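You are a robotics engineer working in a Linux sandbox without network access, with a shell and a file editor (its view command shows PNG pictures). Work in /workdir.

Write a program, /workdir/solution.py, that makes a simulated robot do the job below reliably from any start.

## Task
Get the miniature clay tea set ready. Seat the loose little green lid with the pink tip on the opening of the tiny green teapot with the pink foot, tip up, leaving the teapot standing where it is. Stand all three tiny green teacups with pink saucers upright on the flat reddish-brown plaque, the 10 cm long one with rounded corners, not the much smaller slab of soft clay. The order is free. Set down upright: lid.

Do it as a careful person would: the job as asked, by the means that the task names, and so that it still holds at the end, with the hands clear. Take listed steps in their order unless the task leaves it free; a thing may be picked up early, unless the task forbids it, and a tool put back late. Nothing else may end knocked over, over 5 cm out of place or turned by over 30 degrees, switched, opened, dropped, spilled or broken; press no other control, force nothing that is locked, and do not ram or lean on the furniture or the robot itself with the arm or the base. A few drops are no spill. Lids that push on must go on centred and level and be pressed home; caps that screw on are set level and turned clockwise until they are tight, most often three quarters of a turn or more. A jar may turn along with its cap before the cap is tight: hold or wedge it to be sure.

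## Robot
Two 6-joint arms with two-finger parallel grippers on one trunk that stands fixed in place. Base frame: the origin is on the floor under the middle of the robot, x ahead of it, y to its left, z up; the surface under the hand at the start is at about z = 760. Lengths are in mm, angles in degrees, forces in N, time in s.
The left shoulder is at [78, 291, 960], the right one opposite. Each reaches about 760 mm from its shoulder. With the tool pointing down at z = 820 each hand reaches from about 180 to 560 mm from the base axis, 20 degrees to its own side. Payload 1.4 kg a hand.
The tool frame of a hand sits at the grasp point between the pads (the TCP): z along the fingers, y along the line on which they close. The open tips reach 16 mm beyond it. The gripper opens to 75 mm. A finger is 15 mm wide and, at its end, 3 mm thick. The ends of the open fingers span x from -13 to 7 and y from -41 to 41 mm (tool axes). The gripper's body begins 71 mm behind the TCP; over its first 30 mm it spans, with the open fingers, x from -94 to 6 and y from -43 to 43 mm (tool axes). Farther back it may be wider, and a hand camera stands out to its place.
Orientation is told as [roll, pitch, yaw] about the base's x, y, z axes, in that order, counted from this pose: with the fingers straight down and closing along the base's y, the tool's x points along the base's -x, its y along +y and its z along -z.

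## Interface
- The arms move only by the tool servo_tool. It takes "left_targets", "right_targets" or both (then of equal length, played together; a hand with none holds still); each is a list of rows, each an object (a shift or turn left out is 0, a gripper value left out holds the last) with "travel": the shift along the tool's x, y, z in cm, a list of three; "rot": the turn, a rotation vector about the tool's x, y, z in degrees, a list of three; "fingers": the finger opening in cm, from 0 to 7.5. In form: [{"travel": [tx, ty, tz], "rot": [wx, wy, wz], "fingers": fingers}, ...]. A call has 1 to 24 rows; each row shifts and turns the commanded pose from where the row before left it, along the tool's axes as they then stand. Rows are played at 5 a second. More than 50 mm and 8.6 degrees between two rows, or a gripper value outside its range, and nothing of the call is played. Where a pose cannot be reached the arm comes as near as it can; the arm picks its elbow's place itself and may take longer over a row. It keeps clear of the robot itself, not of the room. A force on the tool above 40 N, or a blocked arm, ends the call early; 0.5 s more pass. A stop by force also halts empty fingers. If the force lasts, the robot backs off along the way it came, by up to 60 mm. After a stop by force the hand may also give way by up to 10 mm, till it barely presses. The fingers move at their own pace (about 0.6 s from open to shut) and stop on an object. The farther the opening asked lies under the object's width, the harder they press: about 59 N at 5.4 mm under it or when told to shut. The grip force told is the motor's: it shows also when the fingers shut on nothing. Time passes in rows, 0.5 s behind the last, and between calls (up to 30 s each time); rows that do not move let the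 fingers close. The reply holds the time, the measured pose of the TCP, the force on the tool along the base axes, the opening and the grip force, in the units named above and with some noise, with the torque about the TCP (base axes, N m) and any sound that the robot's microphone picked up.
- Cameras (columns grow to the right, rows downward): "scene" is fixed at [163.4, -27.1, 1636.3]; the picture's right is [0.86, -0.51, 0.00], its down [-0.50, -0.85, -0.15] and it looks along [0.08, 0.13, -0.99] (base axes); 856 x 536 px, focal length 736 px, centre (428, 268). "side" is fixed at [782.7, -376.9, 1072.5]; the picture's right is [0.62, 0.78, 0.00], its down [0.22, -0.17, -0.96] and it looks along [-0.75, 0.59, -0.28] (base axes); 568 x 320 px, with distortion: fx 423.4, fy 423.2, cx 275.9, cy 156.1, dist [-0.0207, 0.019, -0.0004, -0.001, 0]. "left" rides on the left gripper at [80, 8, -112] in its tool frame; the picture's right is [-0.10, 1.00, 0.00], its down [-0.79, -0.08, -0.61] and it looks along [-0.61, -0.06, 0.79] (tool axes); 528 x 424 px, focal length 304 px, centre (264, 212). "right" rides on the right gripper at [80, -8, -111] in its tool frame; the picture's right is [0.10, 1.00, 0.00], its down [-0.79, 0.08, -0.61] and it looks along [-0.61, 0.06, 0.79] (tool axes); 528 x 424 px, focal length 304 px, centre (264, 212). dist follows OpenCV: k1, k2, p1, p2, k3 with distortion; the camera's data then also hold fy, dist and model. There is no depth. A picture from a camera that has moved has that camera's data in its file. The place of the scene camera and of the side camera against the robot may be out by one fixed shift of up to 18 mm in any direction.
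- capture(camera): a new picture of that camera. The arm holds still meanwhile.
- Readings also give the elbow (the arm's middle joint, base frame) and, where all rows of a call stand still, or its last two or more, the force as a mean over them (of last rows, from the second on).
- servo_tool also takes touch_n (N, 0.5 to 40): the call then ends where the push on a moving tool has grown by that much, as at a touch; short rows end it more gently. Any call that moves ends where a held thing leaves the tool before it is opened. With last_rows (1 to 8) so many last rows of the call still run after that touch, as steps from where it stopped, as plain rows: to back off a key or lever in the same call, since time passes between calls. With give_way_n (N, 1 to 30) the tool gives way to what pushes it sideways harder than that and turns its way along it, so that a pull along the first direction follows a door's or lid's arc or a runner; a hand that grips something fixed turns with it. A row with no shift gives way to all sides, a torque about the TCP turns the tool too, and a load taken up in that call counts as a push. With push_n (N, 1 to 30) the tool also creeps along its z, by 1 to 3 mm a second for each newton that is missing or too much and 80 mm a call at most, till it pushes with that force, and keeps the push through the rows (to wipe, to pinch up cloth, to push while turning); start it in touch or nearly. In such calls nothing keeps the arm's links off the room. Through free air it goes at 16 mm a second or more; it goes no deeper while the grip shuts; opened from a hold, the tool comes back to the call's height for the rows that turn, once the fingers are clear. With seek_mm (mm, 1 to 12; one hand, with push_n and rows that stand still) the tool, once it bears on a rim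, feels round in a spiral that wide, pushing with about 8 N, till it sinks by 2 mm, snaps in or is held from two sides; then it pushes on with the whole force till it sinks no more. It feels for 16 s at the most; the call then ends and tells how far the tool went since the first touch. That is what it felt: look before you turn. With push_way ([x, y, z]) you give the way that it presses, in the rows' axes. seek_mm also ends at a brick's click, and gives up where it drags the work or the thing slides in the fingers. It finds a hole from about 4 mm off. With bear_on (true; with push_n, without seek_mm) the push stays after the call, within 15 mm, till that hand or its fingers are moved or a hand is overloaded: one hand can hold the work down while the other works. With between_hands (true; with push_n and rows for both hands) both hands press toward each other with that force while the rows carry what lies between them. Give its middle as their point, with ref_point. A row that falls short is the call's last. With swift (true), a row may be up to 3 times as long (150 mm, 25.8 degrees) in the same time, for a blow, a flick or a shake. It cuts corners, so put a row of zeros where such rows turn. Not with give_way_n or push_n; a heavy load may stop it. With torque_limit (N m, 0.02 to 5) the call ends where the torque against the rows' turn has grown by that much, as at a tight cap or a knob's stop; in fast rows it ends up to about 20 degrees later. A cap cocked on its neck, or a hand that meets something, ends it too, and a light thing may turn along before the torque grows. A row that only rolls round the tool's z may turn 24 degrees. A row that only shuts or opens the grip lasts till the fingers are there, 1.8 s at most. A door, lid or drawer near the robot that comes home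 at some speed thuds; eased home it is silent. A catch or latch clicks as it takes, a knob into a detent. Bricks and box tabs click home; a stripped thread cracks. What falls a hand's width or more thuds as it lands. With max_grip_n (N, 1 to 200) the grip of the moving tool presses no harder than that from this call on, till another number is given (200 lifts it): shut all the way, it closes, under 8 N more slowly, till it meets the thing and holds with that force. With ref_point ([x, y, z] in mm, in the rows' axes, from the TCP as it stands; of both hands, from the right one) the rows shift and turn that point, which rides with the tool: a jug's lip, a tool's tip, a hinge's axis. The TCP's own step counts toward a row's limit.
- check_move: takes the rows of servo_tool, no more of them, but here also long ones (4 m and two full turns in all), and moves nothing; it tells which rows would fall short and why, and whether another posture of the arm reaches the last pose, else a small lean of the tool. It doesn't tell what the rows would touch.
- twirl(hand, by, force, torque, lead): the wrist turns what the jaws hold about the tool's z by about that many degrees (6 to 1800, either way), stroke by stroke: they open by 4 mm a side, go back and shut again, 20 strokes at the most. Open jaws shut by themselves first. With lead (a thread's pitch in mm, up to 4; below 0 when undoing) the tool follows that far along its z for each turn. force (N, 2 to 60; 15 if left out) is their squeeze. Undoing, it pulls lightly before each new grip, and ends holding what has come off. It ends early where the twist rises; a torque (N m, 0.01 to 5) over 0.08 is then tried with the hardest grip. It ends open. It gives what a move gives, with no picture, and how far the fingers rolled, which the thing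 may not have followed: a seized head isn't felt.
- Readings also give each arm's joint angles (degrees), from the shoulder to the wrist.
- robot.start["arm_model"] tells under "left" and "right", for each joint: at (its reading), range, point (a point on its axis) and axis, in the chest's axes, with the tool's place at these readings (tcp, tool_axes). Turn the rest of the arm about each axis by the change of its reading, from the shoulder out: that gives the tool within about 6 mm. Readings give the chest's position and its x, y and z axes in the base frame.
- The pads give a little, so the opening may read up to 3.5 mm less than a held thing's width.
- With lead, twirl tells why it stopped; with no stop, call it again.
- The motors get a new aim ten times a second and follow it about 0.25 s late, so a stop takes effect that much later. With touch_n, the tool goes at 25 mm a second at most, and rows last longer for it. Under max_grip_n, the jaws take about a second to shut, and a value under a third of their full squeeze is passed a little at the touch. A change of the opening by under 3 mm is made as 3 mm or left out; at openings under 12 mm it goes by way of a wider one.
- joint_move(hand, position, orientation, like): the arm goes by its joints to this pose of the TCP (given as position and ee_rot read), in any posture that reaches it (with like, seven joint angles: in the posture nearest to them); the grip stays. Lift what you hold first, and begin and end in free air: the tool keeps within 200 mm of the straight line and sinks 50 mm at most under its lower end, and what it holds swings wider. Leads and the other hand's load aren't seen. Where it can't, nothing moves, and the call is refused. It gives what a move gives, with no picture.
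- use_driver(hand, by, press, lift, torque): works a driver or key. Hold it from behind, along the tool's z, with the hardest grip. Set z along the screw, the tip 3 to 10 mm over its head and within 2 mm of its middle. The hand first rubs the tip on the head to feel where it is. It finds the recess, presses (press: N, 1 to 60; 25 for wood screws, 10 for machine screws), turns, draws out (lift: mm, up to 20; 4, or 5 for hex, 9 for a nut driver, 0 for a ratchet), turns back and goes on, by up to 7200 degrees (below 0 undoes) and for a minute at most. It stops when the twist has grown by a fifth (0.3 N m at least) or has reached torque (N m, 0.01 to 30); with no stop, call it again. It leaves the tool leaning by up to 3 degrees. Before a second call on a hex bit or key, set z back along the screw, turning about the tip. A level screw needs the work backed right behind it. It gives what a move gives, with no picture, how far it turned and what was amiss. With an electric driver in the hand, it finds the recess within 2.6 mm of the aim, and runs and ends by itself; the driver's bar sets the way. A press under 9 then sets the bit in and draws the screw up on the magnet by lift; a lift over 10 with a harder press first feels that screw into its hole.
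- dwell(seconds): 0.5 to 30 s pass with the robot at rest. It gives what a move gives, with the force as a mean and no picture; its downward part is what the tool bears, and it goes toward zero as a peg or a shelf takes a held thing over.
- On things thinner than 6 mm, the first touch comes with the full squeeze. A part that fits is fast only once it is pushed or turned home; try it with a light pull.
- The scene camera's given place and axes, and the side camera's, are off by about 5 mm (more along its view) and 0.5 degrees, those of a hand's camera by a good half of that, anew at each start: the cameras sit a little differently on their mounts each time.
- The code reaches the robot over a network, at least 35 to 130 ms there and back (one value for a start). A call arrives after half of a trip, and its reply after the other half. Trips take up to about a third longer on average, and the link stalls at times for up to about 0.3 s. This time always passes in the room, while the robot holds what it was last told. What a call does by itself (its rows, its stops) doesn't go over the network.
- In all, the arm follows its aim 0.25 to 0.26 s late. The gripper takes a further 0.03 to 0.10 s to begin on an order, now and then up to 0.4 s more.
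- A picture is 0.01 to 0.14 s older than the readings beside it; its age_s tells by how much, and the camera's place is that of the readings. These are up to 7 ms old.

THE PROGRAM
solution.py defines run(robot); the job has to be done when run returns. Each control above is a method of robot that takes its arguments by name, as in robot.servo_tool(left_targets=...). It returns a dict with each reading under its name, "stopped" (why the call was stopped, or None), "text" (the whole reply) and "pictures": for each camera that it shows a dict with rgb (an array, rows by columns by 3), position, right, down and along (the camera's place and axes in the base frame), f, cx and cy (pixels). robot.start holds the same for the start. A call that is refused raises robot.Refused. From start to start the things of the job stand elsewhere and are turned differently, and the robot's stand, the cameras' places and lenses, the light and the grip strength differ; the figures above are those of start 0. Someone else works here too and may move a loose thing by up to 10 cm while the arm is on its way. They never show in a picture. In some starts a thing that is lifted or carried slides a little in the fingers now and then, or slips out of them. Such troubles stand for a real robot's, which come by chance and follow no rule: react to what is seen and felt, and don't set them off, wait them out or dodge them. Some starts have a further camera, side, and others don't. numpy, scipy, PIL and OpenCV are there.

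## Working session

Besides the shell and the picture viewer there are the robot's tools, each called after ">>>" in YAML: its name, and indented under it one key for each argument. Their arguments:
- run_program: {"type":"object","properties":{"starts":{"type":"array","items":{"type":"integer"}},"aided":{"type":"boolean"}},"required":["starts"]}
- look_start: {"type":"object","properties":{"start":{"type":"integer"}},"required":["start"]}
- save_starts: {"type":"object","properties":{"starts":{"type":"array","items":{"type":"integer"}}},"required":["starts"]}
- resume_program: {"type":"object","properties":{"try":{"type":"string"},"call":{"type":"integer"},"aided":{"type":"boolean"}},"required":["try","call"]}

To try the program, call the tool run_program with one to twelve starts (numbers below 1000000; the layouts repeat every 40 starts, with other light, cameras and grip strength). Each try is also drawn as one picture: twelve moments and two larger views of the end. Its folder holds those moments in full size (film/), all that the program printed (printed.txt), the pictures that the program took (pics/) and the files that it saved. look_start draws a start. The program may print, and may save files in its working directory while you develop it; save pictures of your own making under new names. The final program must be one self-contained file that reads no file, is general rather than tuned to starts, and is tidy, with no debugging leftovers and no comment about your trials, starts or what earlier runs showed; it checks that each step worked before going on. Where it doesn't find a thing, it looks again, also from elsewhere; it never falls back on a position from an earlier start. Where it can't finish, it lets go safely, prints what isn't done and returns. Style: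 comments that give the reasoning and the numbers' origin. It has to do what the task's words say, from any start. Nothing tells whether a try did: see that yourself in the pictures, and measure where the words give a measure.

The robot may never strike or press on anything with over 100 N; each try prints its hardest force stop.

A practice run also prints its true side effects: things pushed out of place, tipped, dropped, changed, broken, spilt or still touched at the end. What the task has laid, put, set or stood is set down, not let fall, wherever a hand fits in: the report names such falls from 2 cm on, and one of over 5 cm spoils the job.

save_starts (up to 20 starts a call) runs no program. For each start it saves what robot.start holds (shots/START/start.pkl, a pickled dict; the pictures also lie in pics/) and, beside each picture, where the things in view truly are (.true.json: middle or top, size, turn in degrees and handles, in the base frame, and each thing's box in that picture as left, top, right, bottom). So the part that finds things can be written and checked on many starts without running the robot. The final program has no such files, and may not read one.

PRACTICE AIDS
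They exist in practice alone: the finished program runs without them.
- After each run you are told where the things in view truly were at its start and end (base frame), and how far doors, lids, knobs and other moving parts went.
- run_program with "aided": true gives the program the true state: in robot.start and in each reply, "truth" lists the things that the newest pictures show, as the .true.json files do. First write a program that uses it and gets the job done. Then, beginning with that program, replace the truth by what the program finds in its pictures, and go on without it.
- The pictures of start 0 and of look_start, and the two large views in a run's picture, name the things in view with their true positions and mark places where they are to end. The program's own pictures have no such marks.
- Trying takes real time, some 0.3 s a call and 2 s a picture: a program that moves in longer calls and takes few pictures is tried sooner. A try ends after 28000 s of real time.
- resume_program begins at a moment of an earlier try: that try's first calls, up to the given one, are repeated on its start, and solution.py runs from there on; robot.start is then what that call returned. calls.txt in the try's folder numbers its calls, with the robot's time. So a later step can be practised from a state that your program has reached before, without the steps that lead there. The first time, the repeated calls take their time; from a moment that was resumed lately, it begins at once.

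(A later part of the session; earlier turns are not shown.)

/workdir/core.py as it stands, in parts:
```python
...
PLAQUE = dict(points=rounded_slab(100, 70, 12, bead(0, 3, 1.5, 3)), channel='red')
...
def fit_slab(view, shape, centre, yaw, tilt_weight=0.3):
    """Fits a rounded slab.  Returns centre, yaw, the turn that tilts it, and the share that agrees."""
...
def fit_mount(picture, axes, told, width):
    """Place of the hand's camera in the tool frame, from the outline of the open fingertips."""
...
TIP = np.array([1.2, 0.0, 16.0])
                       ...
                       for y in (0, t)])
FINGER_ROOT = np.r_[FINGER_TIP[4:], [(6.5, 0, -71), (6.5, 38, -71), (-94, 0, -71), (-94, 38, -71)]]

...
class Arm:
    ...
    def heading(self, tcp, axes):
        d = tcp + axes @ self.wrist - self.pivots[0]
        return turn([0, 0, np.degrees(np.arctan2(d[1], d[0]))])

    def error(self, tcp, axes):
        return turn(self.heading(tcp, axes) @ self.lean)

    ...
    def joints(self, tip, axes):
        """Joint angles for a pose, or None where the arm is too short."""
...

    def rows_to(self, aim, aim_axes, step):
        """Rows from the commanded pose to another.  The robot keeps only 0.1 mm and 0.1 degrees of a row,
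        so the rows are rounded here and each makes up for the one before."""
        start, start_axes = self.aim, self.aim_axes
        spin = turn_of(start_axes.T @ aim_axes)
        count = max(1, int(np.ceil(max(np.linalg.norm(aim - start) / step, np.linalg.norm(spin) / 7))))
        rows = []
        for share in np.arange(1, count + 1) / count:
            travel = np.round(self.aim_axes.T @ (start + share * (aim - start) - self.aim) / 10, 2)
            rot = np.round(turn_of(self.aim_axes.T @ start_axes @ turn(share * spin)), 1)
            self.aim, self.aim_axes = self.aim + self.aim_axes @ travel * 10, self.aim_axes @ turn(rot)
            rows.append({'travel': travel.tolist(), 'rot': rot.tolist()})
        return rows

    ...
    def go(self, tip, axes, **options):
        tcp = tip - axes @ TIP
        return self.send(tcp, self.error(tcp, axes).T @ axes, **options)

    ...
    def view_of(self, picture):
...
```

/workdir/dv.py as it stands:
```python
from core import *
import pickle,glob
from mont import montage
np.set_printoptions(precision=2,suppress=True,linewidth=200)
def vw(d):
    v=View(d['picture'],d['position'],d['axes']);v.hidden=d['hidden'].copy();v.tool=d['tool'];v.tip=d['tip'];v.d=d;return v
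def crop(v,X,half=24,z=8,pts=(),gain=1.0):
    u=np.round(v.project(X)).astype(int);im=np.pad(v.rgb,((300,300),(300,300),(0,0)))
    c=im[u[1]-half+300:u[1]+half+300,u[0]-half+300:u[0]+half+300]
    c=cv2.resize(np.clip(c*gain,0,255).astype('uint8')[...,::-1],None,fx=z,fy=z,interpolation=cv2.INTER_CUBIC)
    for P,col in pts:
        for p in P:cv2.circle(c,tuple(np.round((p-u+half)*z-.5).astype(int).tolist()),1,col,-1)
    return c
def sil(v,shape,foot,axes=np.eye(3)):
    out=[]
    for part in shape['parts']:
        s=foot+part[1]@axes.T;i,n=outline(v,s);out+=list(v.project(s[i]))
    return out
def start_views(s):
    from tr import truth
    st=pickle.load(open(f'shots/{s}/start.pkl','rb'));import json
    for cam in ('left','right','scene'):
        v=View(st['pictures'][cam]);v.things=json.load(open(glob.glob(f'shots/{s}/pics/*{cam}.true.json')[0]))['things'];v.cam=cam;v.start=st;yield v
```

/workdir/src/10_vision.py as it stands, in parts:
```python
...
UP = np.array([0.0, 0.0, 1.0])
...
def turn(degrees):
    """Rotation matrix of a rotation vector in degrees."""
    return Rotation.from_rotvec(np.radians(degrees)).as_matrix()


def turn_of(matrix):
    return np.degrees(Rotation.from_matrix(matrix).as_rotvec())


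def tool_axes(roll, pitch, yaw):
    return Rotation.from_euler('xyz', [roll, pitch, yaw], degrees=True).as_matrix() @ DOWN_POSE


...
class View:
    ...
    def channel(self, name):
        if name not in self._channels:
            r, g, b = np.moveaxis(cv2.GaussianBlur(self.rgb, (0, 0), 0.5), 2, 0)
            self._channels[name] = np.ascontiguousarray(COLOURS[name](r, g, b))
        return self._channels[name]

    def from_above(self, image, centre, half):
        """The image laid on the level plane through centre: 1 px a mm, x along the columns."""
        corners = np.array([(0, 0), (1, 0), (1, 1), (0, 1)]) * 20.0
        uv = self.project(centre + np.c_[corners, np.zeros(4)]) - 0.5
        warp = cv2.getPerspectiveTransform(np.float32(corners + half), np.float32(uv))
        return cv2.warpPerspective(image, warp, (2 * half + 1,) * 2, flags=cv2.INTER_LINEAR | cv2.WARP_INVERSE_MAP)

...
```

View /workdir/start0/pics/000_scene.png

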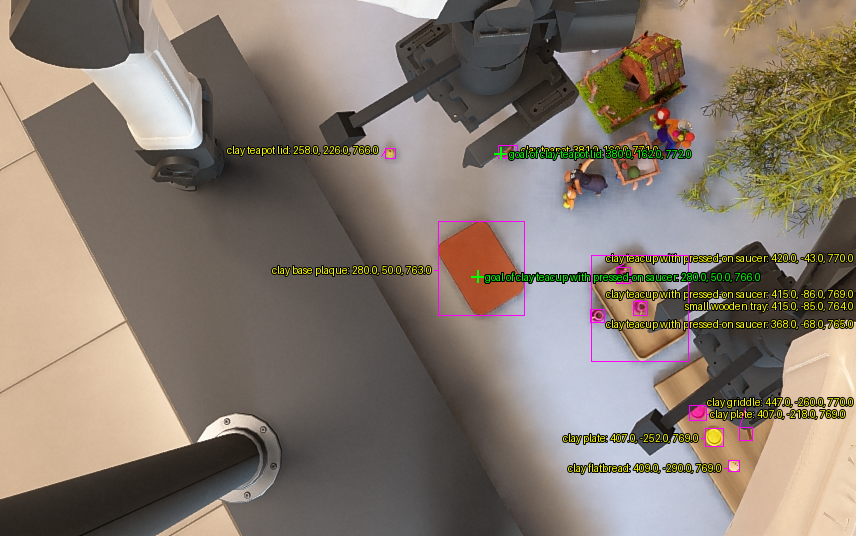

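View /workdir/start0/pics/000_right.png

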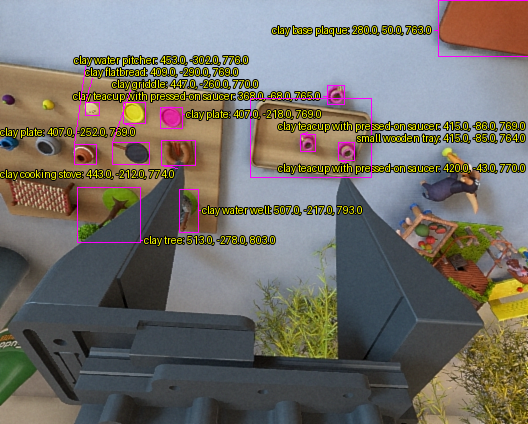

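```bash
cd /workdir && python - <<'E'
import re
p='src/20_fit.py';s=open(p).read()
s=re.sub(r"TRAY = .*\n","",s);open(p,'w').write(s)
p='src/30_find.py';s=open(p).read()
s+='''

def find_plaque(view, centre, half):
    """Middle of the plaque's underside and the direction of its long side, or None."""
    red = np.uint8(view.from_above(view.channel('is red'), centre + 5 * UP, half) > 0.17)
    red = cv2.morphologyEx(red, cv2.MORPH_OPEN, np.ones((5, 5), np.uint8))
    for contour in cv2.findContours(red, cv2.RETR_EXTERNAL, cv2.CHAIN_APPROX_SIMPLE)[0]:
        (x, y), (a, b), angle = cv2.minAreaRect(contour)
        if abs(max(a, b) - 100) < 18 and abs(min(a, b) - 70) < 14 and cv2.contourArea(contour) > 0.7 * a * b:
            return centre + [x - half, y - half, 0], angle + (90 if a < b else 0)
    return None
'''
open(p,'w').write(s)
p='src/40_arm.py';s=open(p).read()
s=s.replace('''    def rows_to(self''','''    def reaches(self, tip, axes, margin=4):
        camera = tip + (CAMERA_BOX - TIP) @ axes.T
        if ((camera[:, 0] < PEDESTAL[0]) & (camera[:, 2] < PEDESTAL[1])).any():
            return False
        angles = self.joints(tip, self.error(tip - axes @ TIP, axes).T @ axes)
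        return angles is not None and bool(((angles > self.limits[:, 0] + margin) & (angles < self.limits[:, 1] - margin)).all())

    def bearing(self, point):
        return np.degrees(np.arctan2(*(point - self.pivots[0])[1::-1]))

    def easy_axes(self, tip, yaw=0.0):
        """Tool axes with the least lean in which the arm reaches a point, or None."""
        across = turn([0, 0, self.bearing(tip)])[:, 1]
        for lean in sorted(range(-12, 40, 3), key=abs):
            axes = turn(-lean * across) @ tool_axes(0, 0, yaw)
            if self.reaches(tip, axes):
                return axes
        return None

    def rows_to(self''')
s=s.replace('''FINGER_ROOT = np.r_''','''CAMERA_BOX = np.array([(x, y, z) for x in (60, 100) for y in (-25, 25) for z in (-92, -130)])
PEDESTAL = (175, 897)
FINGER_ROOT = np.r_''')
open(p,'w').write(s)
E
cat > src/dev_collect.py <<'E'

import pickle
np.set_printoptions(precision=2,suppress=True,linewidth=200)
LOG=[]
TABLE=760.
def find(T,name): return [t for t in T if t['name']==name and 'centre' in t]
def look(A,tag):
    r=A.robot.capture(camera=A.name);v=A.view_of(r['pictures'][A.name]);v.truth=r.get('truth',[])
    LOG.append(dict(tag=tag,picture=v.picture,position=v.position,axes=v.axes,tool=v.tool,tip=v.tip,hidden=v.hidden,width=A.width,truth=v.truth,arm=A.name,lag=A.tcp-A.aim));return v
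def fly(A,tip,yaw=0,**k):
    ax=A.easy_axes(tip,yaw)
    if ax is None:print('no reach',A.name,tip);return False
    A.go(tip,ax,rest=1,**k);return True
def calibrate(A,pl):
    for h in (110,70):
        fly(A,pl+[30,0,h]);v=look(A,'plaque')
        A.camera,q=fit_mount(v.picture,A.camera_axes,A.camera_told,A.width);v=A.view_of(v.picture)
        f=find_plaque(v,pl,150)
        if f is None:print('no plaque');continue
        c,yaw,T,s=fit_slab(v,PLAQUE,*f,.05)
        A.lean-=A.heading(A.tcp,A.read_axes).T@turn_of(T)
    print('lean',A.lean,round(s,2),round(q,2),c)
    fly(A,pl+[30,0,130])
def run(robot):
    T=robot.start['truth'];L,R=Arm(robot,'left'),Arm(robot,'right')
    def park(A):A.go(np.array([330,(1 if A is L else -1)*360,960.]),tool_axes(0,0,0),step=40)
    pl=find_plaque(View(robot.start['pictures']['scene']),np.array([400,0,TABLE]),350)
    if pl is None:
        print('plaque hidden');park(L);park(R)
        pl=find_plaque(View(robot.capture(camera='scene')['pictures']['scene']),np.array([400,0,TABLE]),350)
    for A,B,y in((R,L,-150),(L,R,150)):
        park(B);calibrate(A,pl[0])
        for x in (280,390,500):
            if fly(A,np.array([x,y,900.])):v=look(A,'survey');T=T+v.truth
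        for name in (('clay teacup with pressed-on saucer',) if A is R else ('clay teapot','clay teapot lid')):
            for c in sorted({tuple(t['centre'][:2]+t['foot_top_z'][:1]) for t in find(T,name)})[:2 if A is R else 1]:
                c=np.array(c)
                fly(A,c+[10,0,110]);look(A,'hover');fly(A,c+[0,0,45],step=12);look(A,'low');LOG[-1]['at']=c
                fly(A,c+[0,0,120])
    if robot.start['left_position'][0]<0 or True:
        ax=tool_axes(0,0,0)
        for x in (225,190):
            d=L.aim_axes.T@(np.array([x,200,783.])-L.aim)/10
            r=robot.check_move(left_targets=[{'travel':d.tolist(),'rot':turn_of(L.aim_axes.T@ax).tolist()}])
            if len(LOG)and not hasattr(run,'x'):open('check.txt','a').write(str(r)+'\n')
    pickle.dump(LOG,open('log.pkl','wb'))
E
cat src/10_vision.py src/20_fit.py src/30_find.py src/40_arm.py > core.py; cat core.py src/dev_collect.py > solution.py
python - <<'E'
from dv import *
for s in range(40):
    for v in start_views(s):
        if v.cam=='scene':
            f=find_plaque(v,np.array([400,0,760.]),350);t=[t for t in v.things if t['name']=='clay base plaque']
            print(s,None if f is None else ((f[0]-t[0]['centre'])[:2].round(),round((f[1]-t[0]['yaw']+90)%180-90)) if 'centre' in t[0] else f,end=' | ')
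E
```

```text
0 (array([287.5,  58. , 760. ]), 90.0) | 1 (array([328.5,  50.5, 760. ]), 90.0) | 2 (array([316.5,  36. , 760. ]), 90.0) | 3 (array([318. ,  46.5, 760. ]), 90.0) | 4 (array([376.5,  55.5, 760. ]), 90.0) | 5 (array([333.5,  47. , 760. ]), 90.0) | 6 (array([335. ,  45.5, 760. ]), 90.0) | 7 (array([330.5, 100.5, 760. ]), 90.0) | 8 (array([285.5, 116.5, 760. ]), 90.0) | 9 (array([281.,  48., 760.]), 90.0) | 10 None | 11 (array([383.5,  -3. , 760. ]), 90.0) | 12 (array([384.,  88., 760.]), 90.0) | 13 (array([374.5, 104. , 760. ]), 90.0) | 14 None | 15 (array([327.5, 102.5, 760. ]), 90.0) | 16 (array([383. ,  46.5, 760. ]), 90.0) | 17 None | 18 (array([323.5,  54.5, 760. ]), 90.0) | 19 None | 20 (array([326. ,  96.5, 760. ]), 90.0) | 21 (array([325. ,  57.5, 760. ]), 90.0) | 22 None | 23 (array([373.5,   2.5, 760. ]), 90.0) | 24 (array([280.5,  48. , 760. ]), 90.0) | 25 None | 26 (array([380.5,   6. , 760. ]), 90.0) | 27 (array([331.5, 102.5, 760. ]), 90.0) | 28 (array([273., -10., 760.]), 90.0) | 29 (array([289.5,  96.5, 760. ]), 90.0) | 30 (array([384., 102., 760.]), 90.0) | 31 (array([383. ,  50.5, 760. ]), 90.0) | 32 (array([314.5,  50.5, 760. ]), 90.0) | 33 (array([271. ,  48.5, 760. ]), 90.0) | 34 (array([330. ,  -2.5, 760. ]), 90.0) | 35 (array([389.5, 102. , 760. ]), 90.0) | 36 (array([386.5,   0.5, 760. ]), 90.0) | 37 (array([334.5,  51. , 760. ]), 90.0) | 38 (array([383.5,   5.5, 760. ]), 90.0) | 39 (array([324.,  61., 760.]), 90.0) | 
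```

>>> run_program:
  starts: [40,50,54,55,57,62,68,70,73,75]
  aided: true

```text
start 40: the program ran to its end; ended at 53 s after 46 calls; force stops 0; side effects: none; picture: runs/015_start40/film.png
truly, at the start (base frame, mm): clay teapot lid middle [258.0, 226.0, 766.0], turned 67.0 degrees; clay teapot middle [381.0, 160.0, 771.0], turned -77.0 degrees; clay teacup with pressed-on saucer middle [420.0, -43.0, 770.0], turned 47.0 degrees; clay base plaque top [280.0, 50.0, 766.0], turned -90.0 degrees; clay teacup with pressed-on saucer middle [415.0, -86.0, 769.0], turned -128.0 degrees; clay teacup with pressed-on saucer middle [368.0, -68.0, 765.0], turned 169.0 degrees; clay base plaque middle [280.0, 50.0, 763.0], turned -90.0 degrees; orange clay figurine middle [412.0, 67.0, 779.0], turned -90.0 degrees; small wooden tray middle [415.0, -85.0, 764.0], turned -90.0 degrees; clay plate middle [407.0, -218.0, 769.0], turned -90.0 degrees; clay ox middle [439.0, 73.0, 787.0], turned -90.0 degrees; clay cooking stove middle [443.0, -212.0, 774.0], turned -82.0 degrees; clay plate middle [407.0, -252.0, 769.0], turned -90.0 degrees; clay watermelon half middle [483.0, 74.0, 800.0], turned -90.0 degrees; clay watermelon half middle [480.0, 64.0, 800.0], turned -90.0 degrees; clay watermelon middle [484.0, 52.0, 804.0], turned -90.0 degrees
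truly, at the end (base frame, mm): clay teapot lid middle [258.0, 226.0, 766.0], turned 67.0 degrees; clay teapot middle [381.0, 160.0, 771.0], turned -77.0 degrees; clay teacup with pressed-on saucer middle [420.0, -43.0, 770.0], turned 47.0 degrees; clay base plaque top [280.0, 50.0, 766.0], turned -90.0 degrees; clay teacup with pressed-on saucer middle [415.0, -86.0, 769.0], turned -128.0 degrees; clay teacup with pressed-on saucer middle [368.0, -68.0, 765.0], turned 169.0 degrees; clay plum middle [409.0, -360.0, 773.0], turned -40.0 degrees; clay base plaque middle [280.0, 50.0, 763.0], turned -90.0 degrees; clay lemon middle [409.0, -326.0, 773.0], turned -90.0 degrees; clay flatbread middle [409.0, -290.0, 769.0], turned -90.0 degrees; clay pail middle [451.0, -372.0, 777.0], turned -90.0 degrees; clay cooking pot middle [449.0, -336.0, 774.0], turned -90.0 degrees; clay water pitcher middle [453.0, -302.0, 776.0], turned -90.0 degrees; clay plate middle [407.0, -252.0, 769.0], turned -90.0 degrees; orange clay figurine middle [412.0, 67.0, 779.0], turned -90.0 degrees; clay griddle middle [447.0, -260.0, 770.0], turned -110.0 degrees
truly, parts that move: fern frond turns from 0 (shut) to 30 (open) degrees: -0.1 at the start, -0.1 to -0.1 on the way, -0.1 at the end; clay house door turns from 0 (shut) to 100 (open) degrees: 38 at the start, 38 to 38 on the way, 38 at the end
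lean [-0.73  1.1   0.  ] 0.63 1.0 [280.26  54.4  759.82]
lean [ 1.53 -1.98  0.  ] 0.68 0.92 [282.51  59.35 759.71]

start 50: the program ran to its end; ended at 49 s after 46 calls; force stops 0; side effects: none; picture: runs/015_start50/film.png
truly, at the start (base frame, mm): clay teapot lid middle [391.0, 131.0, 766.0], turned 125.0 degrees; clay teapot middle [417.0, 251.0, 771.0], turned 64.0 degrees; clay teacup with pressed-on saucer middle [442.0, -121.0, 770.0], turned -24.0 degrees; clay base plaque top [330.0, 50.0, 766.0], turned -90.0 degrees; clay teacup with pressed-on saucer middle [465.0, -86.0, 769.0], turned -128.0 degrees; clay teacup with pressed-on saucer middle [512.0, -45.0, 765.0], turned 14.0 degrees; clay plate middle [457.0, -218.0, 769.0], turned -90.0 degrees; small wooden tray middle [465.0, -85.0, 764.0], turned -90.0 degrees; clay cooking stove middle [493.0, -212.0, 774.0], turned -82.0 degrees; clay plate middle [457.0, -252.0, 769.0], turned -90.0 degrees; clay flatbread middle [459.0, -290.0, 769.0], turned -90.0 degrees; clay griddle middle [497.0, -260.0, 770.0], turned -110.0 degrees; clay water well middle [557.0, -217.0, 793.0], turned -80.0 degrees; clay base plaque middle [330.0, 50.0, 763.0], turned -90.0 degrees; clay lemon middle [459.0, -326.0, 773.0], turned -90.0 degrees; clay water pitcher middle [503.0, -302.0, 776.0], turned -90.0 degrees
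truly, at the end (base frame, mm): clay teapot lid middle [391.0, 131.0, 766.0], turned 125.0 degrees; clay teapot middle [417.0, 251.0, 771.0], turned 64.0 degrees; clay teacup with pressed-on saucer middle [442.0, -121.0, 770.0], turned -24.0 degrees; clay base plaque top [330.0, 50.0, 766.0], turned -90.0 degrees; clay teacup with pressed-on saucer middle [465.0, -86.0, 769.0], turned -128.0 degrees; clay teacup with pressed-on saucer middle [512.0, -45.0, 765.0], turned 14.0 degrees; orange clay figurine middle [462.0, 67.0, 779.0], turned -90.0 degrees; clay ox middle [489.0, 73.0, 787.0], turned -90.0 degrees; clay base plaque middle [330.0, 50.0, 763.0], turned -90.0 degrees; clay watermelon half middle [533.0, 74.0, 800.0], turned -90.0 degrees; clay watermelon half middle [530.0, 64.0, 800.0], turned -90.0 degrees; clay watermelon middle [534.0, 52.0, 804.0], turned -90.0 degrees; clay strawberry middle [548.0, 71.0, 801.0], turned -90.0 degrees; clay fruit cart middle [546.0, 61.0, 780.0], turned -90.0 degrees; clay orange middle [559.0, 72.0, 803.0], turned -90.0 degrees; clay apple middle [555.0, 63.0, 802.0], turned -90.0 degrees
truly, parts that move: banding wheel plate turns from 0 (shut) to 360 (open) degrees: -0 at the start, -0 to -0 on the way, -0 at the end; clay house door turns from 0 (shut) to 100 (open) degrees: 38 at the start, 38 to 38 on the way, 38 at the end
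lean [0.08 0.78 0.  ] 1.0 0.92 [329.27  55.37 759.1 ]
lean [-0.61 -1.67  0.  ] 1.0 0.92 [332.27  49.93 758.15]

start 54: the program ran to its end; ended at 52 s after 46 calls; force stops 0; side effects: none; picture: runs/015_start54/film.png
truly, at the start (base frame, mm): clay teapot lid middle [372.0, 229.0, 766.0], turned 45.0 degrees; clay teapot middle [495.0, 97.0, 771.0], turned 4.0 degrees; clay teacup with pressed-on saucer middle [453.0, -176.0, 770.0], turned 56.0 degrees; clay base plaque top [330.0, 0.0, 766.0], turned -90.0 degrees; clay teacup with pressed-on saucer middle [465.0, -136.0, 769.0], turned -128.0 degrees; clay teacup with pressed-on saucer middle [462.0, -104.0, 769.0], turned -78.0 degrees; clay base plaque middle [330.0, 0.0, 763.0], turned -90.0 degrees; small wooden tray middle [465.0, -135.0, 764.0], turned -90.0 degrees; clay plate middle [457.0, -268.0, 769.0], turned -90.0 degrees; orange clay figurine middle [462.0, 17.0, 779.0], turned -90.0 degrees; clay cooking stove middle [493.0, -262.0, 774.0], turned -82.0 degrees; clay plate middle [457.0, -302.0, 769.0], turned -90.0 degrees; clay ox middle [489.0, 23.0, 787.0], turned -90.0 degrees; clay griddle middle [497.0, -310.0, 770.0], turned -110.0 degrees; clay flatbread middle [459.0, -340.0, 769.0], turned -90.0 degrees; clay watermelon half middle [533.0, 24.0, 800.0], turned -90.0 degrees
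truly, at the end (base frame, mm): clay teapot lid middle [372.0, 229.0, 766.0], turned 45.0 degrees; clay teapot middle [495.0, 97.0, 771.0], turned 4.0 degrees; clay teacup with pressed-on saucer middle [453.0, -176.0, 770.0], turned 56.0 degrees; clay base plaque top [330.0, 0.0, 766.0], turned -90.0 degrees; clay teacup with pressed-on saucer middle [465.0, -136.0, 769.0], turned -128.0 degrees; clay teacup with pressed-on saucer middle [462.0, -104.0, 769.0], turned -78.0 degrees; clay lemon middle [459.0, -376.0, 773.0], turned -90.0 degrees; blue clay figurine middle [585.0, 184.0, 782.0], turned -90.0 degrees; clay flatbread middle [459.0, -340.0, 769.0], turned -90.0 degrees; clay plum middle [459.0, -410.0, 773.0], turned -40.0 degrees; clay plate middle [457.0, -302.0, 769.0], turned -90.0 degrees; orange clay figurine middle [462.0, 17.0, 779.0], turned -90.0 degrees; clay doll middle [594.0, 167.0, 784.0], turned -90.0 degrees; clay plate middle [457.0, -268.0, 769.0], turned -90.0 degrees; clay ox middle [489.0, 23.0, 787.0], turned -90.0 degrees; clay base plaque middle [330.0, 0.0, 763.0], turned -90.0 degrees
truly, parts that move: clay house door turns from 0 (shut) to 100 (open) degrees: 38 at the start, 38 to 38 on the way, 38 at the end
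lean [0.88 2.59 0.  ] 0.9 1.0 [329.02  10.79 760.19]
lean [ 1.63 -4.25  0.  ] 1.0 0.98 [333.41   8.87 760.39]

start 55: the program ran to its end; ended at 51 s after 46 calls; force stops 0; side effects: none; picture: runs/015_start55/film.png
truly, at the start (base frame, mm): clay teapot lid middle [355.0, 184.0, 766.0], turned 118.0 degrees; clay teapot middle [435.0, 170.0, 771.0], turned 80.0 degrees; clay teacup with pressed-on saucer middle [444.0, 28.0, 766.0], turned 180.0 degrees; clay base plaque top [330.0, 100.0, 766.0], turned -90.0 degrees; clay teacup with pressed-on saucer middle [465.0, -36.0, 769.0], turned -128.0 degrees; clay teacup with pressed-on saucer middle [441.0, -77.0, 769.0], turned 180.0 degrees; clay base plaque middle [330.0, 100.0, 763.0], turned -90.0 degrees; orange clay figurine middle [462.0, 117.0, 779.0], turned -90.0 degrees; clay ox middle [490.0, 123.0, 787.0], turned -90.0 degrees; small wooden tray middle [465.0, -35.0, 764.0], turned -90.0 degrees; clay plate middle [457.0, -168.0, 769.0], turned -90.0 degrees; clay watermelon half middle [530.0, 114.0, 800.0], turned -90.0 degrees; clay watermelon half middle [533.0, 124.0, 800.0], turned -90.0 degrees; clay plate middle [457.0, -202.0, 769.0], turned -90.0 degrees; clay watermelon middle [534.0, 102.0, 804.0], turned -90.0 degrees; clay cooking stove middle [493.0, -162.0, 774.0], turned -82.0 degrees
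truly, at the end (base frame, mm): clay teapot lid middle [355.0, 184.0, 766.0], turned 118.0 degrees; clay teapot middle [435.0, 170.0, 771.0], turned 80.0 degrees; clay teacup with pressed-on saucer middle [444.0, 28.0, 766.0], turned 180.0 degrees; clay base plaque top [330.0, 100.0, 766.0], turned -90.0 degrees; clay teacup with pressed-on saucer middle [465.0, -36.0, 769.0], turned -128.0 degrees; clay teacup with pressed-on saucer middle [441.0, -77.0, 769.0], turned 180.0 degrees; clay base plaque middle [330.0, 100.0, 763.0], turned -90.0 degrees; orange clay figurine middle [462.0, 117.0, 779.0], turned -90.0 degrees; clay ox middle [490.0, 123.0, 787.0], turned -90.0 degrees; clay watermelon half middle [533.0, 124.0, 800.0], turned -90.0 degrees; clay watermelon half middle [530.0, 114.0, 800.0], turned -90.0 degrees; clay watermelon middle [534.0, 102.0, 804.0], turned -90.0 degrees; clay strawberry middle [548.0, 121.0, 801.0], turned -90.0 degrees; clay fruit cart middle [546.0, 111.0, 780.0], turned -90.0 degrees; clay apple middle [555.0, 113.0, 802.0], turned -90.0 degrees; clay orange middle [559.0, 122.0, 803.0], turned -90.0 degrees
truly, parts that move: banding wheel plate turns from 0 (shut) to 360 (open) degrees: -0 at the start, -0 to -0 on the way, -0 at the end
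lean [-3.03  2.26  0.  ] 1.0 0.98 [327.7  105.57 765.81]
lean [-1.55 -1.8   0.  ] 0.84 0.9 [332.14 101.92 758.53]

start 57: the program ran to its end; ended at 50 s after 46 calls; force stops 0; side effects: none; picture: runs/015_start57/film.png
truly, at the start (base frame, mm): clay teapot lid middle [360.0, 259.0, 766.0], turned 84.0 degrees; clay teapot middle [482.0, 164.0, 771.0], turned -42.0 degrees; clay teacup with pressed-on saucer middle [462.0, -118.0, 770.0], turned -70.0 degrees; clay base plaque top [330.0, 50.0, 766.0], turned -90.0 degrees; clay teacup with pressed-on saucer middle [465.0, -86.0, 769.0], turned -128.0 degrees; clay teacup with pressed-on saucer middle [462.0, -54.0, 769.0], turned -78.0 degrees; clay base plaque middle [330.0, 50.0, 763.0], turned -90.0 degrees; orange clay figurine middle [462.0, 67.0, 779.0], turned -90.0 degrees; small wooden tray middle [465.0, -85.0, 764.0], turned -90.0 degrees; clay ox middle [489.0, 74.0, 787.0], turned -90.0 degrees; clay plate middle [457.0, -218.0, 769.0], turned -90.0 degrees; clay watermelon half middle [533.0, 74.0, 800.0], turned -90.0 degrees; clay watermelon middle [534.0, 53.0, 804.0], turned -90.0 degrees; clay plate middle [457.0, -252.0, 769.0], turned -90.0 degrees; clay cooking stove middle [493.0, -212.0, 774.0], turned -82.0 degrees; clay strawberry middle [548.0, 72.0, 801.0], turned -90.0 degrees
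truly, at the end (base frame, mm): clay teapot lid middle [360.0, 259.0, 766.0], turned 84.0 degrees; clay teapot middle [482.0, 164.0, 771.0], turned -42.0 degrees; clay teacup with pressed-on saucer middle [462.0, -118.0, 770.0], turned -70.0 degrees; clay base plaque top [330.0, 50.0, 766.0], turned -90.0 degrees; clay teacup with pressed-on saucer middle [465.0, -86.0, 769.0], turned -128.0 degrees; clay teacup with pressed-on saucer middle [462.0, -54.0, 769.0], turned -78.0 degrees; clay plum middle [459.0, -360.0, 773.0], turned -40.0 degrees; clay lemon middle [459.0, -326.0, 773.0], turned -90.0 degrees; orange clay figurine middle [462.0, 67.0, 779.0], turned -90.0 degrees; clay base plaque middle [330.0, 50.0, 763.0], turned -90.0 degrees; clay ox middle [489.0, 74.0, 787.0], turned -90.0 degrees; blue clay figurine middle [585.0, 235.0, 782.0], turned -90.0 degrees; clay flatbread middle [459.0, -290.0, 769.0], turned -90.0 degrees; clay doll middle [594.0, 217.0, 784.0], turned -90.0 degrees; clay cooking pot middle [499.0, -336.0, 774.0], turned -90.0 degrees; clay pail middle [501.0, -372.0, 777.0], turned -90.0 degrees
truly, parts that move: banding wheel plate turns from 0 (shut) to 360 (open) degrees: -0 at the start, -0 to -0 on the way, -0 at the end; clay house door turns from 0 (shut) to 100 (open) degrees: 38 at the start, 38 to 38 on the way, 38 at the end
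lean [-1.99  2.03  0.  ] 0.71 0.98 [327.15  51.79 761.95]
lean [ 2.96 -4.03  0.  ] 0.87 0.92 [331.32  57.96 759.9 ]

start 62: the program ran to its end; ended at 51 s after 46 calls; force stops 0; side effects: none; picture: runs/015_start62/film.png
truly, at the start (base frame, mm): clay teapot lid middle [351.0, 366.0, 766.0], turned -127.0 degrees; clay teapot middle [506.0, 304.0, 771.0], turned -52.0 degrees; clay teacup with pressed-on saucer middle [462.0, -76.0, 770.0], turned 60.0 degrees; clay base plaque top [330.0, 100.0, 766.0], turned -90.0 degrees; clay teacup with pressed-on saucer middle [465.0, -36.0, 769.0], turned -128.0 degrees; clay teacup with pressed-on saucer middle [456.0, -1.0, 769.0], turned 115.0 degrees; clay base plaque middle [330.0, 100.0, 763.0], turned -90.0 degrees; small wooden tray middle [465.0, -35.0, 764.0], turned -90.0 degrees; clay plate middle [457.0, -168.0, 769.0], turned -90.0 degrees; orange clay figurine middle [462.0, 117.0, 779.0], turned -90.0 degrees; clay ox middle [490.0, 123.0, 787.0], turned -90.0 degrees; clay plate middle [457.0, -202.0, 769.0], turned -90.0 degrees; clay cooking stove middle [493.0, -162.0, 774.0], turned -82.0 degrees; clay watermelon half middle [533.0, 124.0, 800.0], turned -90.0 degrees; clay flatbread middle [459.0, -240.0, 769.0], turned -90.0 degrees; clay watermelon middle [534.0, 102.0, 804.0], turned -90.0 degrees
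truly, at the end (base frame, mm): clay teapot lid middle [351.0, 366.0, 766.0], turned -127.0 degrees; clay teapot middle [506.0, 304.0, 771.0], turned -52.0 degrees; clay teacup with pressed-on saucer middle [462.0, -76.0, 770.0], turned 60.0 degrees; clay base plaque top [330.0, 100.0, 766.0], turned -90.0 degrees; clay teacup with pressed-on saucer middle [465.0, -36.0, 769.0], turned -128.0 degrees; clay teacup with pressed-on saucer middle [456.0, -1.0, 769.0], turned 115.0 degrees; banding wheel plate middle [290.0, -530.0, 814.0], turned to -0.0 degrees (shut 0.0, open 360.0); clay plum middle [459.0, -310.0, 773.0], turned -40.0 degrees; clay lemon middle [459.0, -276.0, 773.0], turned -90.0 degrees; pea of soft clay middle [542.0, 486.0, 772.0]; clay pail middle [501.0, -322.0, 777.0], turned -90.0 degrees; blue clay figurine middle [585.0, 284.0, 782.0], turned -90.0 degrees; clay flatbread middle [459.0, -240.0, 769.0], turned -90.0 degrees; banding wheel middle [290.0, -530.0, 778.0], turned -90.0 degrees; clay cooking pot middle [499.0, -286.0, 774.0], turned -90.0 degrees; clay doll middle [594.0, 267.0, 784.0], turned -90.0 degrees
truly, parts that move: banding wheel plate turns from 0 (shut) to 360 (open) degrees: -0 at the start, -0 to -0 on the way, -0 at the end; clay house door turns from 0 (shut) to 100 (open) degrees: 38 at the start, 38 to 38 on the way, 38 at the end
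lean [-1.69  2.41  0.  ] 1.0 0.92 [327.56 107.72 761.76]
lean [ 2.26 -1.04  0.  ] 1.0 0.92 [330.38  98.82 760.03]

start 68: the program ran to its end; ended at 50 s after 46 calls; force stops 0; side effects: none; picture: runs/015_start68/film.png
truly, at the start (base frame, mm): clay teapot lid middle [281.0, 212.0, 766.0], turned 113.0 degrees; clay teapot middle [383.0, 89.0, 771.0], turned -39.0 degrees; clay teacup with pressed-on saucer middle [430.0, -173.0, 770.0], turned -18.0 degrees; clay base plaque top [280.0, 0.0, 766.0], turned -90.0 degrees; clay teacup with pressed-on saucer middle [415.0, -136.0, 769.0], turned -128.0 degrees; clay teacup with pressed-on saucer middle [436.0, -96.0, 769.0], turned -171.0 degrees; orange clay figurine middle [412.0, 17.0, 779.0], turned -90.0 degrees; clay base plaque middle [280.0, 0.0, 763.0], turned -90.0 degrees; clay ox middle [439.0, 23.0, 787.0], turned -90.0 degrees; clay watermelon half middle [483.0, 24.0, 800.0], turned -90.0 degrees; clay watermelon half middle [480.0, 14.0, 800.0], turned -90.0 degrees; clay watermelon middle [484.0, 2.0, 804.0], turned -90.0 degrees; clay strawberry middle [498.0, 21.0, 801.0], turned -90.0 degrees; clay fruit cart middle [496.0, 11.0, 780.0], turned -90.0 degrees; clay orange middle [509.0, 22.0, 803.0], turned -90.0 degrees; clay apple middle [505.0, 13.0, 802.0], turned -90.0 degrees
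truly, at the end (base frame, mm): clay teapot lid middle [281.0, 212.0, 766.0], turned 113.0 degrees; clay teapot middle [383.0, 89.0, 771.0], turned -39.0 degrees; clay teacup with pressed-on saucer middle [430.0, -173.0, 770.0], turned -18.0 degrees; clay base plaque top [280.0, 0.0, 766.0], turned -90.0 degrees; clay teacup with pressed-on saucer middle [415.0, -136.0, 769.0], turned -128.0 degrees; clay teacup with pressed-on saucer middle [436.0, -96.0, 769.0], turned -171.0 degrees; clay lemon middle [409.0, -376.0, 773.0], turned -90.0 degrees; clay flatbread middle [409.0, -340.0, 769.0], turned -90.0 degrees; clay plum middle [409.0, -410.0, 773.0], turned -40.0 degrees; clay plate middle [407.0, -302.0, 769.0], turned -90.0 degrees; clay water pitcher middle [453.0, -352.0, 776.0], turned -90.0 degrees; clay cooking pot middle [449.0, -386.0, 774.0], turned -90.0 degrees; clay plate middle [407.0, -268.0, 769.0], turned -90.0 degrees; clay pail middle [451.0, -422.0, 777.0], turned -90.0 degrees; clay griddle middle [447.0, -310.0, 770.0], turned -110.0 degrees; display board middle [465.0, -340.0, 764.0], turned -90.0 degrees
truly, parts that move: fern frond turns from 0 (shut) to 30 (open) degrees: -0.1 at the start, -0.1 to -0.1 on the way, -0.1 at the end; clay house door turns from 0 (shut) to 100 (open) degrees: 38 at the start, 38 to 38 on the way, 38 at the end
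lean [-1.66 -2.47  0.  ] 1.0 0.88 [282.4   -4.99 760.58]
lean [2.21 1.08 0.  ] 1.0 0.95 [279.46  -6.64 761.32]

start 70: the program ran to its end; ended at 51 s after 46 calls; force stops 0; side effects: none; picture: runs/015_start70/film.png
truly, at the start (base frame, mm): clay teapot lid middle [359.0, 229.0, 766.0], turned 172.0 degrees; clay teapot middle [583.0, 299.0, 771.0], turned 159.0 degrees; clay teacup with pressed-on saucer middle [512.0, -68.0, 770.0], turned -70.0 degrees; clay base plaque top [380.0, 100.0, 766.0], turned -90.0 degrees; clay teacup with pressed-on saucer middle [515.0, -36.0, 769.0], turned -128.0 degrees; clay teacup with pressed-on saucer middle [558.0, -13.0, 765.0], turned -98.0 degrees; clay base plaque middle [380.0, 100.0, 763.0], turned -90.0 degrees; orange clay figurine middle [512.0, 117.0, 779.0], turned -90.0 degrees; small wooden tray middle [515.0, -35.0, 764.0], turned -90.0 degrees; clay ox middle [540.0, 123.0, 787.0], turned -90.0 degrees; clay plate middle [507.0, -168.0, 769.0], turned -90.0 degrees; clay watermelon half middle [583.0, 124.0, 800.0], turned -90.0 degrees; clay plate middle [507.0, -202.0, 769.0], turned -90.0 degrees; clay watermelon half middle [580.0, 114.0, 800.0], turned -90.0 degrees; clay watermelon middle [584.0, 102.0, 804.0], turned -90.0 degrees; clay cooking stove middle [543.0, -162.0, 774.0], turned -82.0 degrees
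truly, at the end (base frame, mm): clay teapot lid middle [359.0, 229.0, 766.0], turned 172.0 degrees; clay teapot middle [583.0, 299.0, 771.0], turned 159.0 degrees; clay teacup with pressed-on saucer middle [512.0, -68.0, 770.0], turned -70.0 degrees; clay base plaque top [380.0, 100.0, 766.0], turned -90.0 degrees; clay teacup with pressed-on saucer middle [515.0, -36.0, 769.0], turned -128.0 degrees; clay teacup with pressed-on saucer middle [558.0, -13.0, 765.0], turned -98.0 degrees; clay base plaque middle [380.0, 100.0, 763.0], turned -90.0 degrees; orange clay figurine middle [512.0, 117.0, 779.0], turned -90.0 degrees; banding wheel plate middle [340.0, -530.0, 814.0], turned to -0.0 degrees (shut 0.0, open 360.0); clay ox middle [540.0, 123.0, 787.0], turned -90.0 degrees; clay watermelon half middle [583.0, 124.0, 800.0], turned -90.0 degrees; clay watermelon half middle [580.0, 114.0, 800.0], turned -90.0 degrees; banding wheel middle [340.0, -530.0, 778.0], turned -90.0 degrees; clay plum middle [509.0, -310.0, 773.0], turned -40.0 degrees; clay watermelon middle [584.0, 102.0, 804.0], turned -90.0 degrees; clay strawberry middle [598.0, 121.0, 801.0], turned -90.0 degrees
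truly, parts that move: banding wheel plate turns from 0 (shut) to 360 (open) degrees: -0 at the start, -0 to -0 on the way, -0 at the end; clay house door turns from 0 (shut) to 100 (open) degrees: 38 at the start, 38 to 38 on the way, 38 at the end
lean [-1.47  0.22  0.  ] 0.79 1.0 [382.44 102.23 761.47]
lean [ 1.81 -0.44  0.  ] 0.65 0.95 [379.75  97.46 759.76]

start 73: the program ran to its end; ended at 51 s after 46 calls; force stops 0; side effects: none; picture: runs/015_start73/film.png
truly, at the start (base frame, mm): clay teapot lid middle [273.0, 294.0, 766.0], turned 37.0 degrees; clay teapot middle [368.0, 112.0, 771.0], turned 167.0 degrees; clay teacup with pressed-on saucer middle [433.0, -123.0, 770.0], turned -63.0 degrees; clay base plaque top [280.0, 50.0, 766.0], turned -90.0 degrees; clay teacup with pressed-on saucer middle [415.0, -86.0, 769.0], turned -128.0 degrees; clay teacup with pressed-on saucer middle [406.0, -41.0, 769.0], turned 121.0 degrees; small wooden tray middle [415.0, -85.0, 764.0], turned -90.0 degrees; orange clay figurine middle [412.0, 67.0, 779.0], turned -90.0 degrees; clay ox middle [439.0, 73.0, 787.0], turned -90.0 degrees; clay plate middle [407.0, -218.0, 769.0], turned -90.0 degrees; clay watermelon half middle [483.0, 74.0, 800.0], turned -90.0 degrees; clay watermelon half middle [480.0, 64.0, 800.0], turned -90.0 degrees; clay cooking stove middle [443.0, -212.0, 774.0], turned -82.0 degrees; clay watermelon middle [484.0, 52.0, 804.0], turned -90.0 degrees; clay strawberry middle [498.0, 71.0, 801.0], turned -90.0 degrees; clay base plaque middle [280.0, 50.0, 763.0], turned -90.0 degrees
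truly, at the end (base frame, mm): clay teapot lid middle [273.0, 294.0, 766.0], turned 37.0 degrees; clay teapot middle [368.0, 112.0, 771.0], turned 167.0 degrees; clay teacup with pressed-on saucer middle [433.0, -123.0, 770.0], turned -63.0 degrees; clay base plaque top [280.0, 50.0, 766.0], turned -90.0 degrees; clay teacup with pressed-on saucer middle [415.0, -86.0, 769.0], turned -128.0 degrees; clay teacup with pressed-on saucer middle [406.0, -41.0, 769.0], turned 121.0 degrees; clay plum middle [409.0, -360.0, 773.0], turned -40.0 degrees; clay lemon middle [409.0, -326.0, 773.0], turned -90.0 degrees; clay flatbread middle [409.0, -290.0, 769.0], turned -90.0 degrees; clay pail middle [451.0, -372.0, 777.0], turned -90.0 degrees; clay cooking pot middle [449.0, -336.0, 774.0], turned -90.0 degrees; clay water pitcher middle [453.0, -302.0, 776.0], turned -90.0 degrees; clay plate middle [407.0, -252.0, 769.0], turned -90.0 degrees; clay griddle middle [447.0, -260.0, 770.0], turned -110.0 degrees; display board middle [465.0, -290.0, 764.0], turned -90.0 degrees; clay plate middle [407.0, -218.0, 769.0], turned -90.0 degrees
truly, parts that move: fern frond turns from 0 (shut) to 30 (open) degrees: -0.1 at the start, -0.1 to -0.1 on the way, -0.1 at the end; banding wheel plate turns from 0 (shut) to 360 (open) degrees: -0 at the start, -0 to -0 on the way, -0 at the end; clay house door turns from 0 (shut) to 100 (open) degrees: 38 at the start, 38 to 38 on the way, 38 at the end
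lean [-0.54  4.6   0.  ] 1.0 0.98 [273.77  67.1  762.29]
lean [2.18 2.33 0.  ] 0.97 0.52 [273.68  41.13 764.54]

start 75: the program ran to its end; ended at 49 s after 46 calls; force stops 0; side effects: none; picture: runs/015_start75/film.png
truly, at the start (base frame, mm): clay teapot lid middle [400.0, 366.0, 766.0], turned -100.0 degrees; clay teapot middle [507.0, 245.0, 771.0], turned 70.0 degrees; clay teacup with pressed-on saucer middle [512.0, -68.0, 770.0], turned -70.0 degrees; clay base plaque top [380.0, 100.0, 766.0], turned -90.0 degrees; clay teacup with pressed-on saucer middle [515.0, -36.0, 769.0], turned -128.0 degrees; clay teacup with pressed-on saucer middle [500.0, 2.0, 769.0], turned 14.0 degrees; clay base plaque middle [380.0, 100.0, 763.0], turned -90.0 degrees; orange clay figurine middle [512.0, 117.0, 779.0], turned -90.0 degrees; small wooden tray middle [515.0, -35.0, 764.0], turned -90.0 degrees; clay ox middle [540.0, 123.0, 787.0], turned -90.0 degrees; clay plate middle [507.0, -168.0, 769.0], turned -90.0 degrees; clay plate middle [507.0, -202.0, 769.0], turned -90.0 degrees; clay watermelon half middle [583.0, 124.0, 800.0], turned -90.0 degrees; clay watermelon half middle [580.0, 114.0, 800.0], turned -90.0 degrees; clay cooking stove middle [543.0, -162.0, 774.0], turned -82.0 degrees; clay watermelon middle [584.0, 102.0, 804.0], turned -90.0 degrees
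truly, at the end (base frame, mm): clay teapot lid middle [400.0, 366.0, 766.0], turned -100.0 degrees; clay teapot middle [507.0, 245.0, 771.0], turned 70.0 degrees; clay teacup with pressed-on saucer middle [512.0, -68.0, 770.0], turned -70.0 degrees; clay base plaque top [380.0, 100.0, 766.0], turned -90.0 degrees; clay teacup with pressed-on saucer middle [515.0, -36.0, 769.0], turned -128.0 degrees; clay teacup with pressed-on saucer middle [500.0, 2.0, 769.0], turned 14.0 degrees; banding wheel plate middle [340.0, -530.0, 814.0], turned to -0.0 degrees (shut 0.0, open 360.0); pea of soft clay middle [592.0, 486.0, 772.0]; blue clay figurine middle [635.0, 284.0, 782.0], turned -90.0 degrees; clay plum middle [509.0, -310.0, 773.0], turned -40.0 degrees; clay doll middle [644.0, 267.0, 784.0], turned -90.0 degrees; clay lemon middle [509.0, -276.0, 773.0], turned -90.0 degrees; pink clay figurine middle [662.0, 350.0, 783.0], turned -90.0 degrees; soft clay ball middle [624.0, 511.0, 779.0]; white work tile middle [575.0, 560.0, 763.0], turned -90.0 degrees; orange clay figurine middle [512.0, 117.0, 779.0], turned -90.0 degrees
truly, parts that move: clay house door turns from 0 (shut) to 100 (open) degrees: 38 at the start, 38 to 38 on the way, 38 at the end; banding wheel plate turns from 0 (shut) to 360 (open) degrees: -0 at the start, -0 to -0 on the way, -0 at the end
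no plaque
lean [-0.71  0.17  0.  ] 0.66 0.98 [378.64 104.83 762.19]
lean [ 1.26 -0.83  0.  ] 1.0 0.98 [379.68  99.55 758.74]
```

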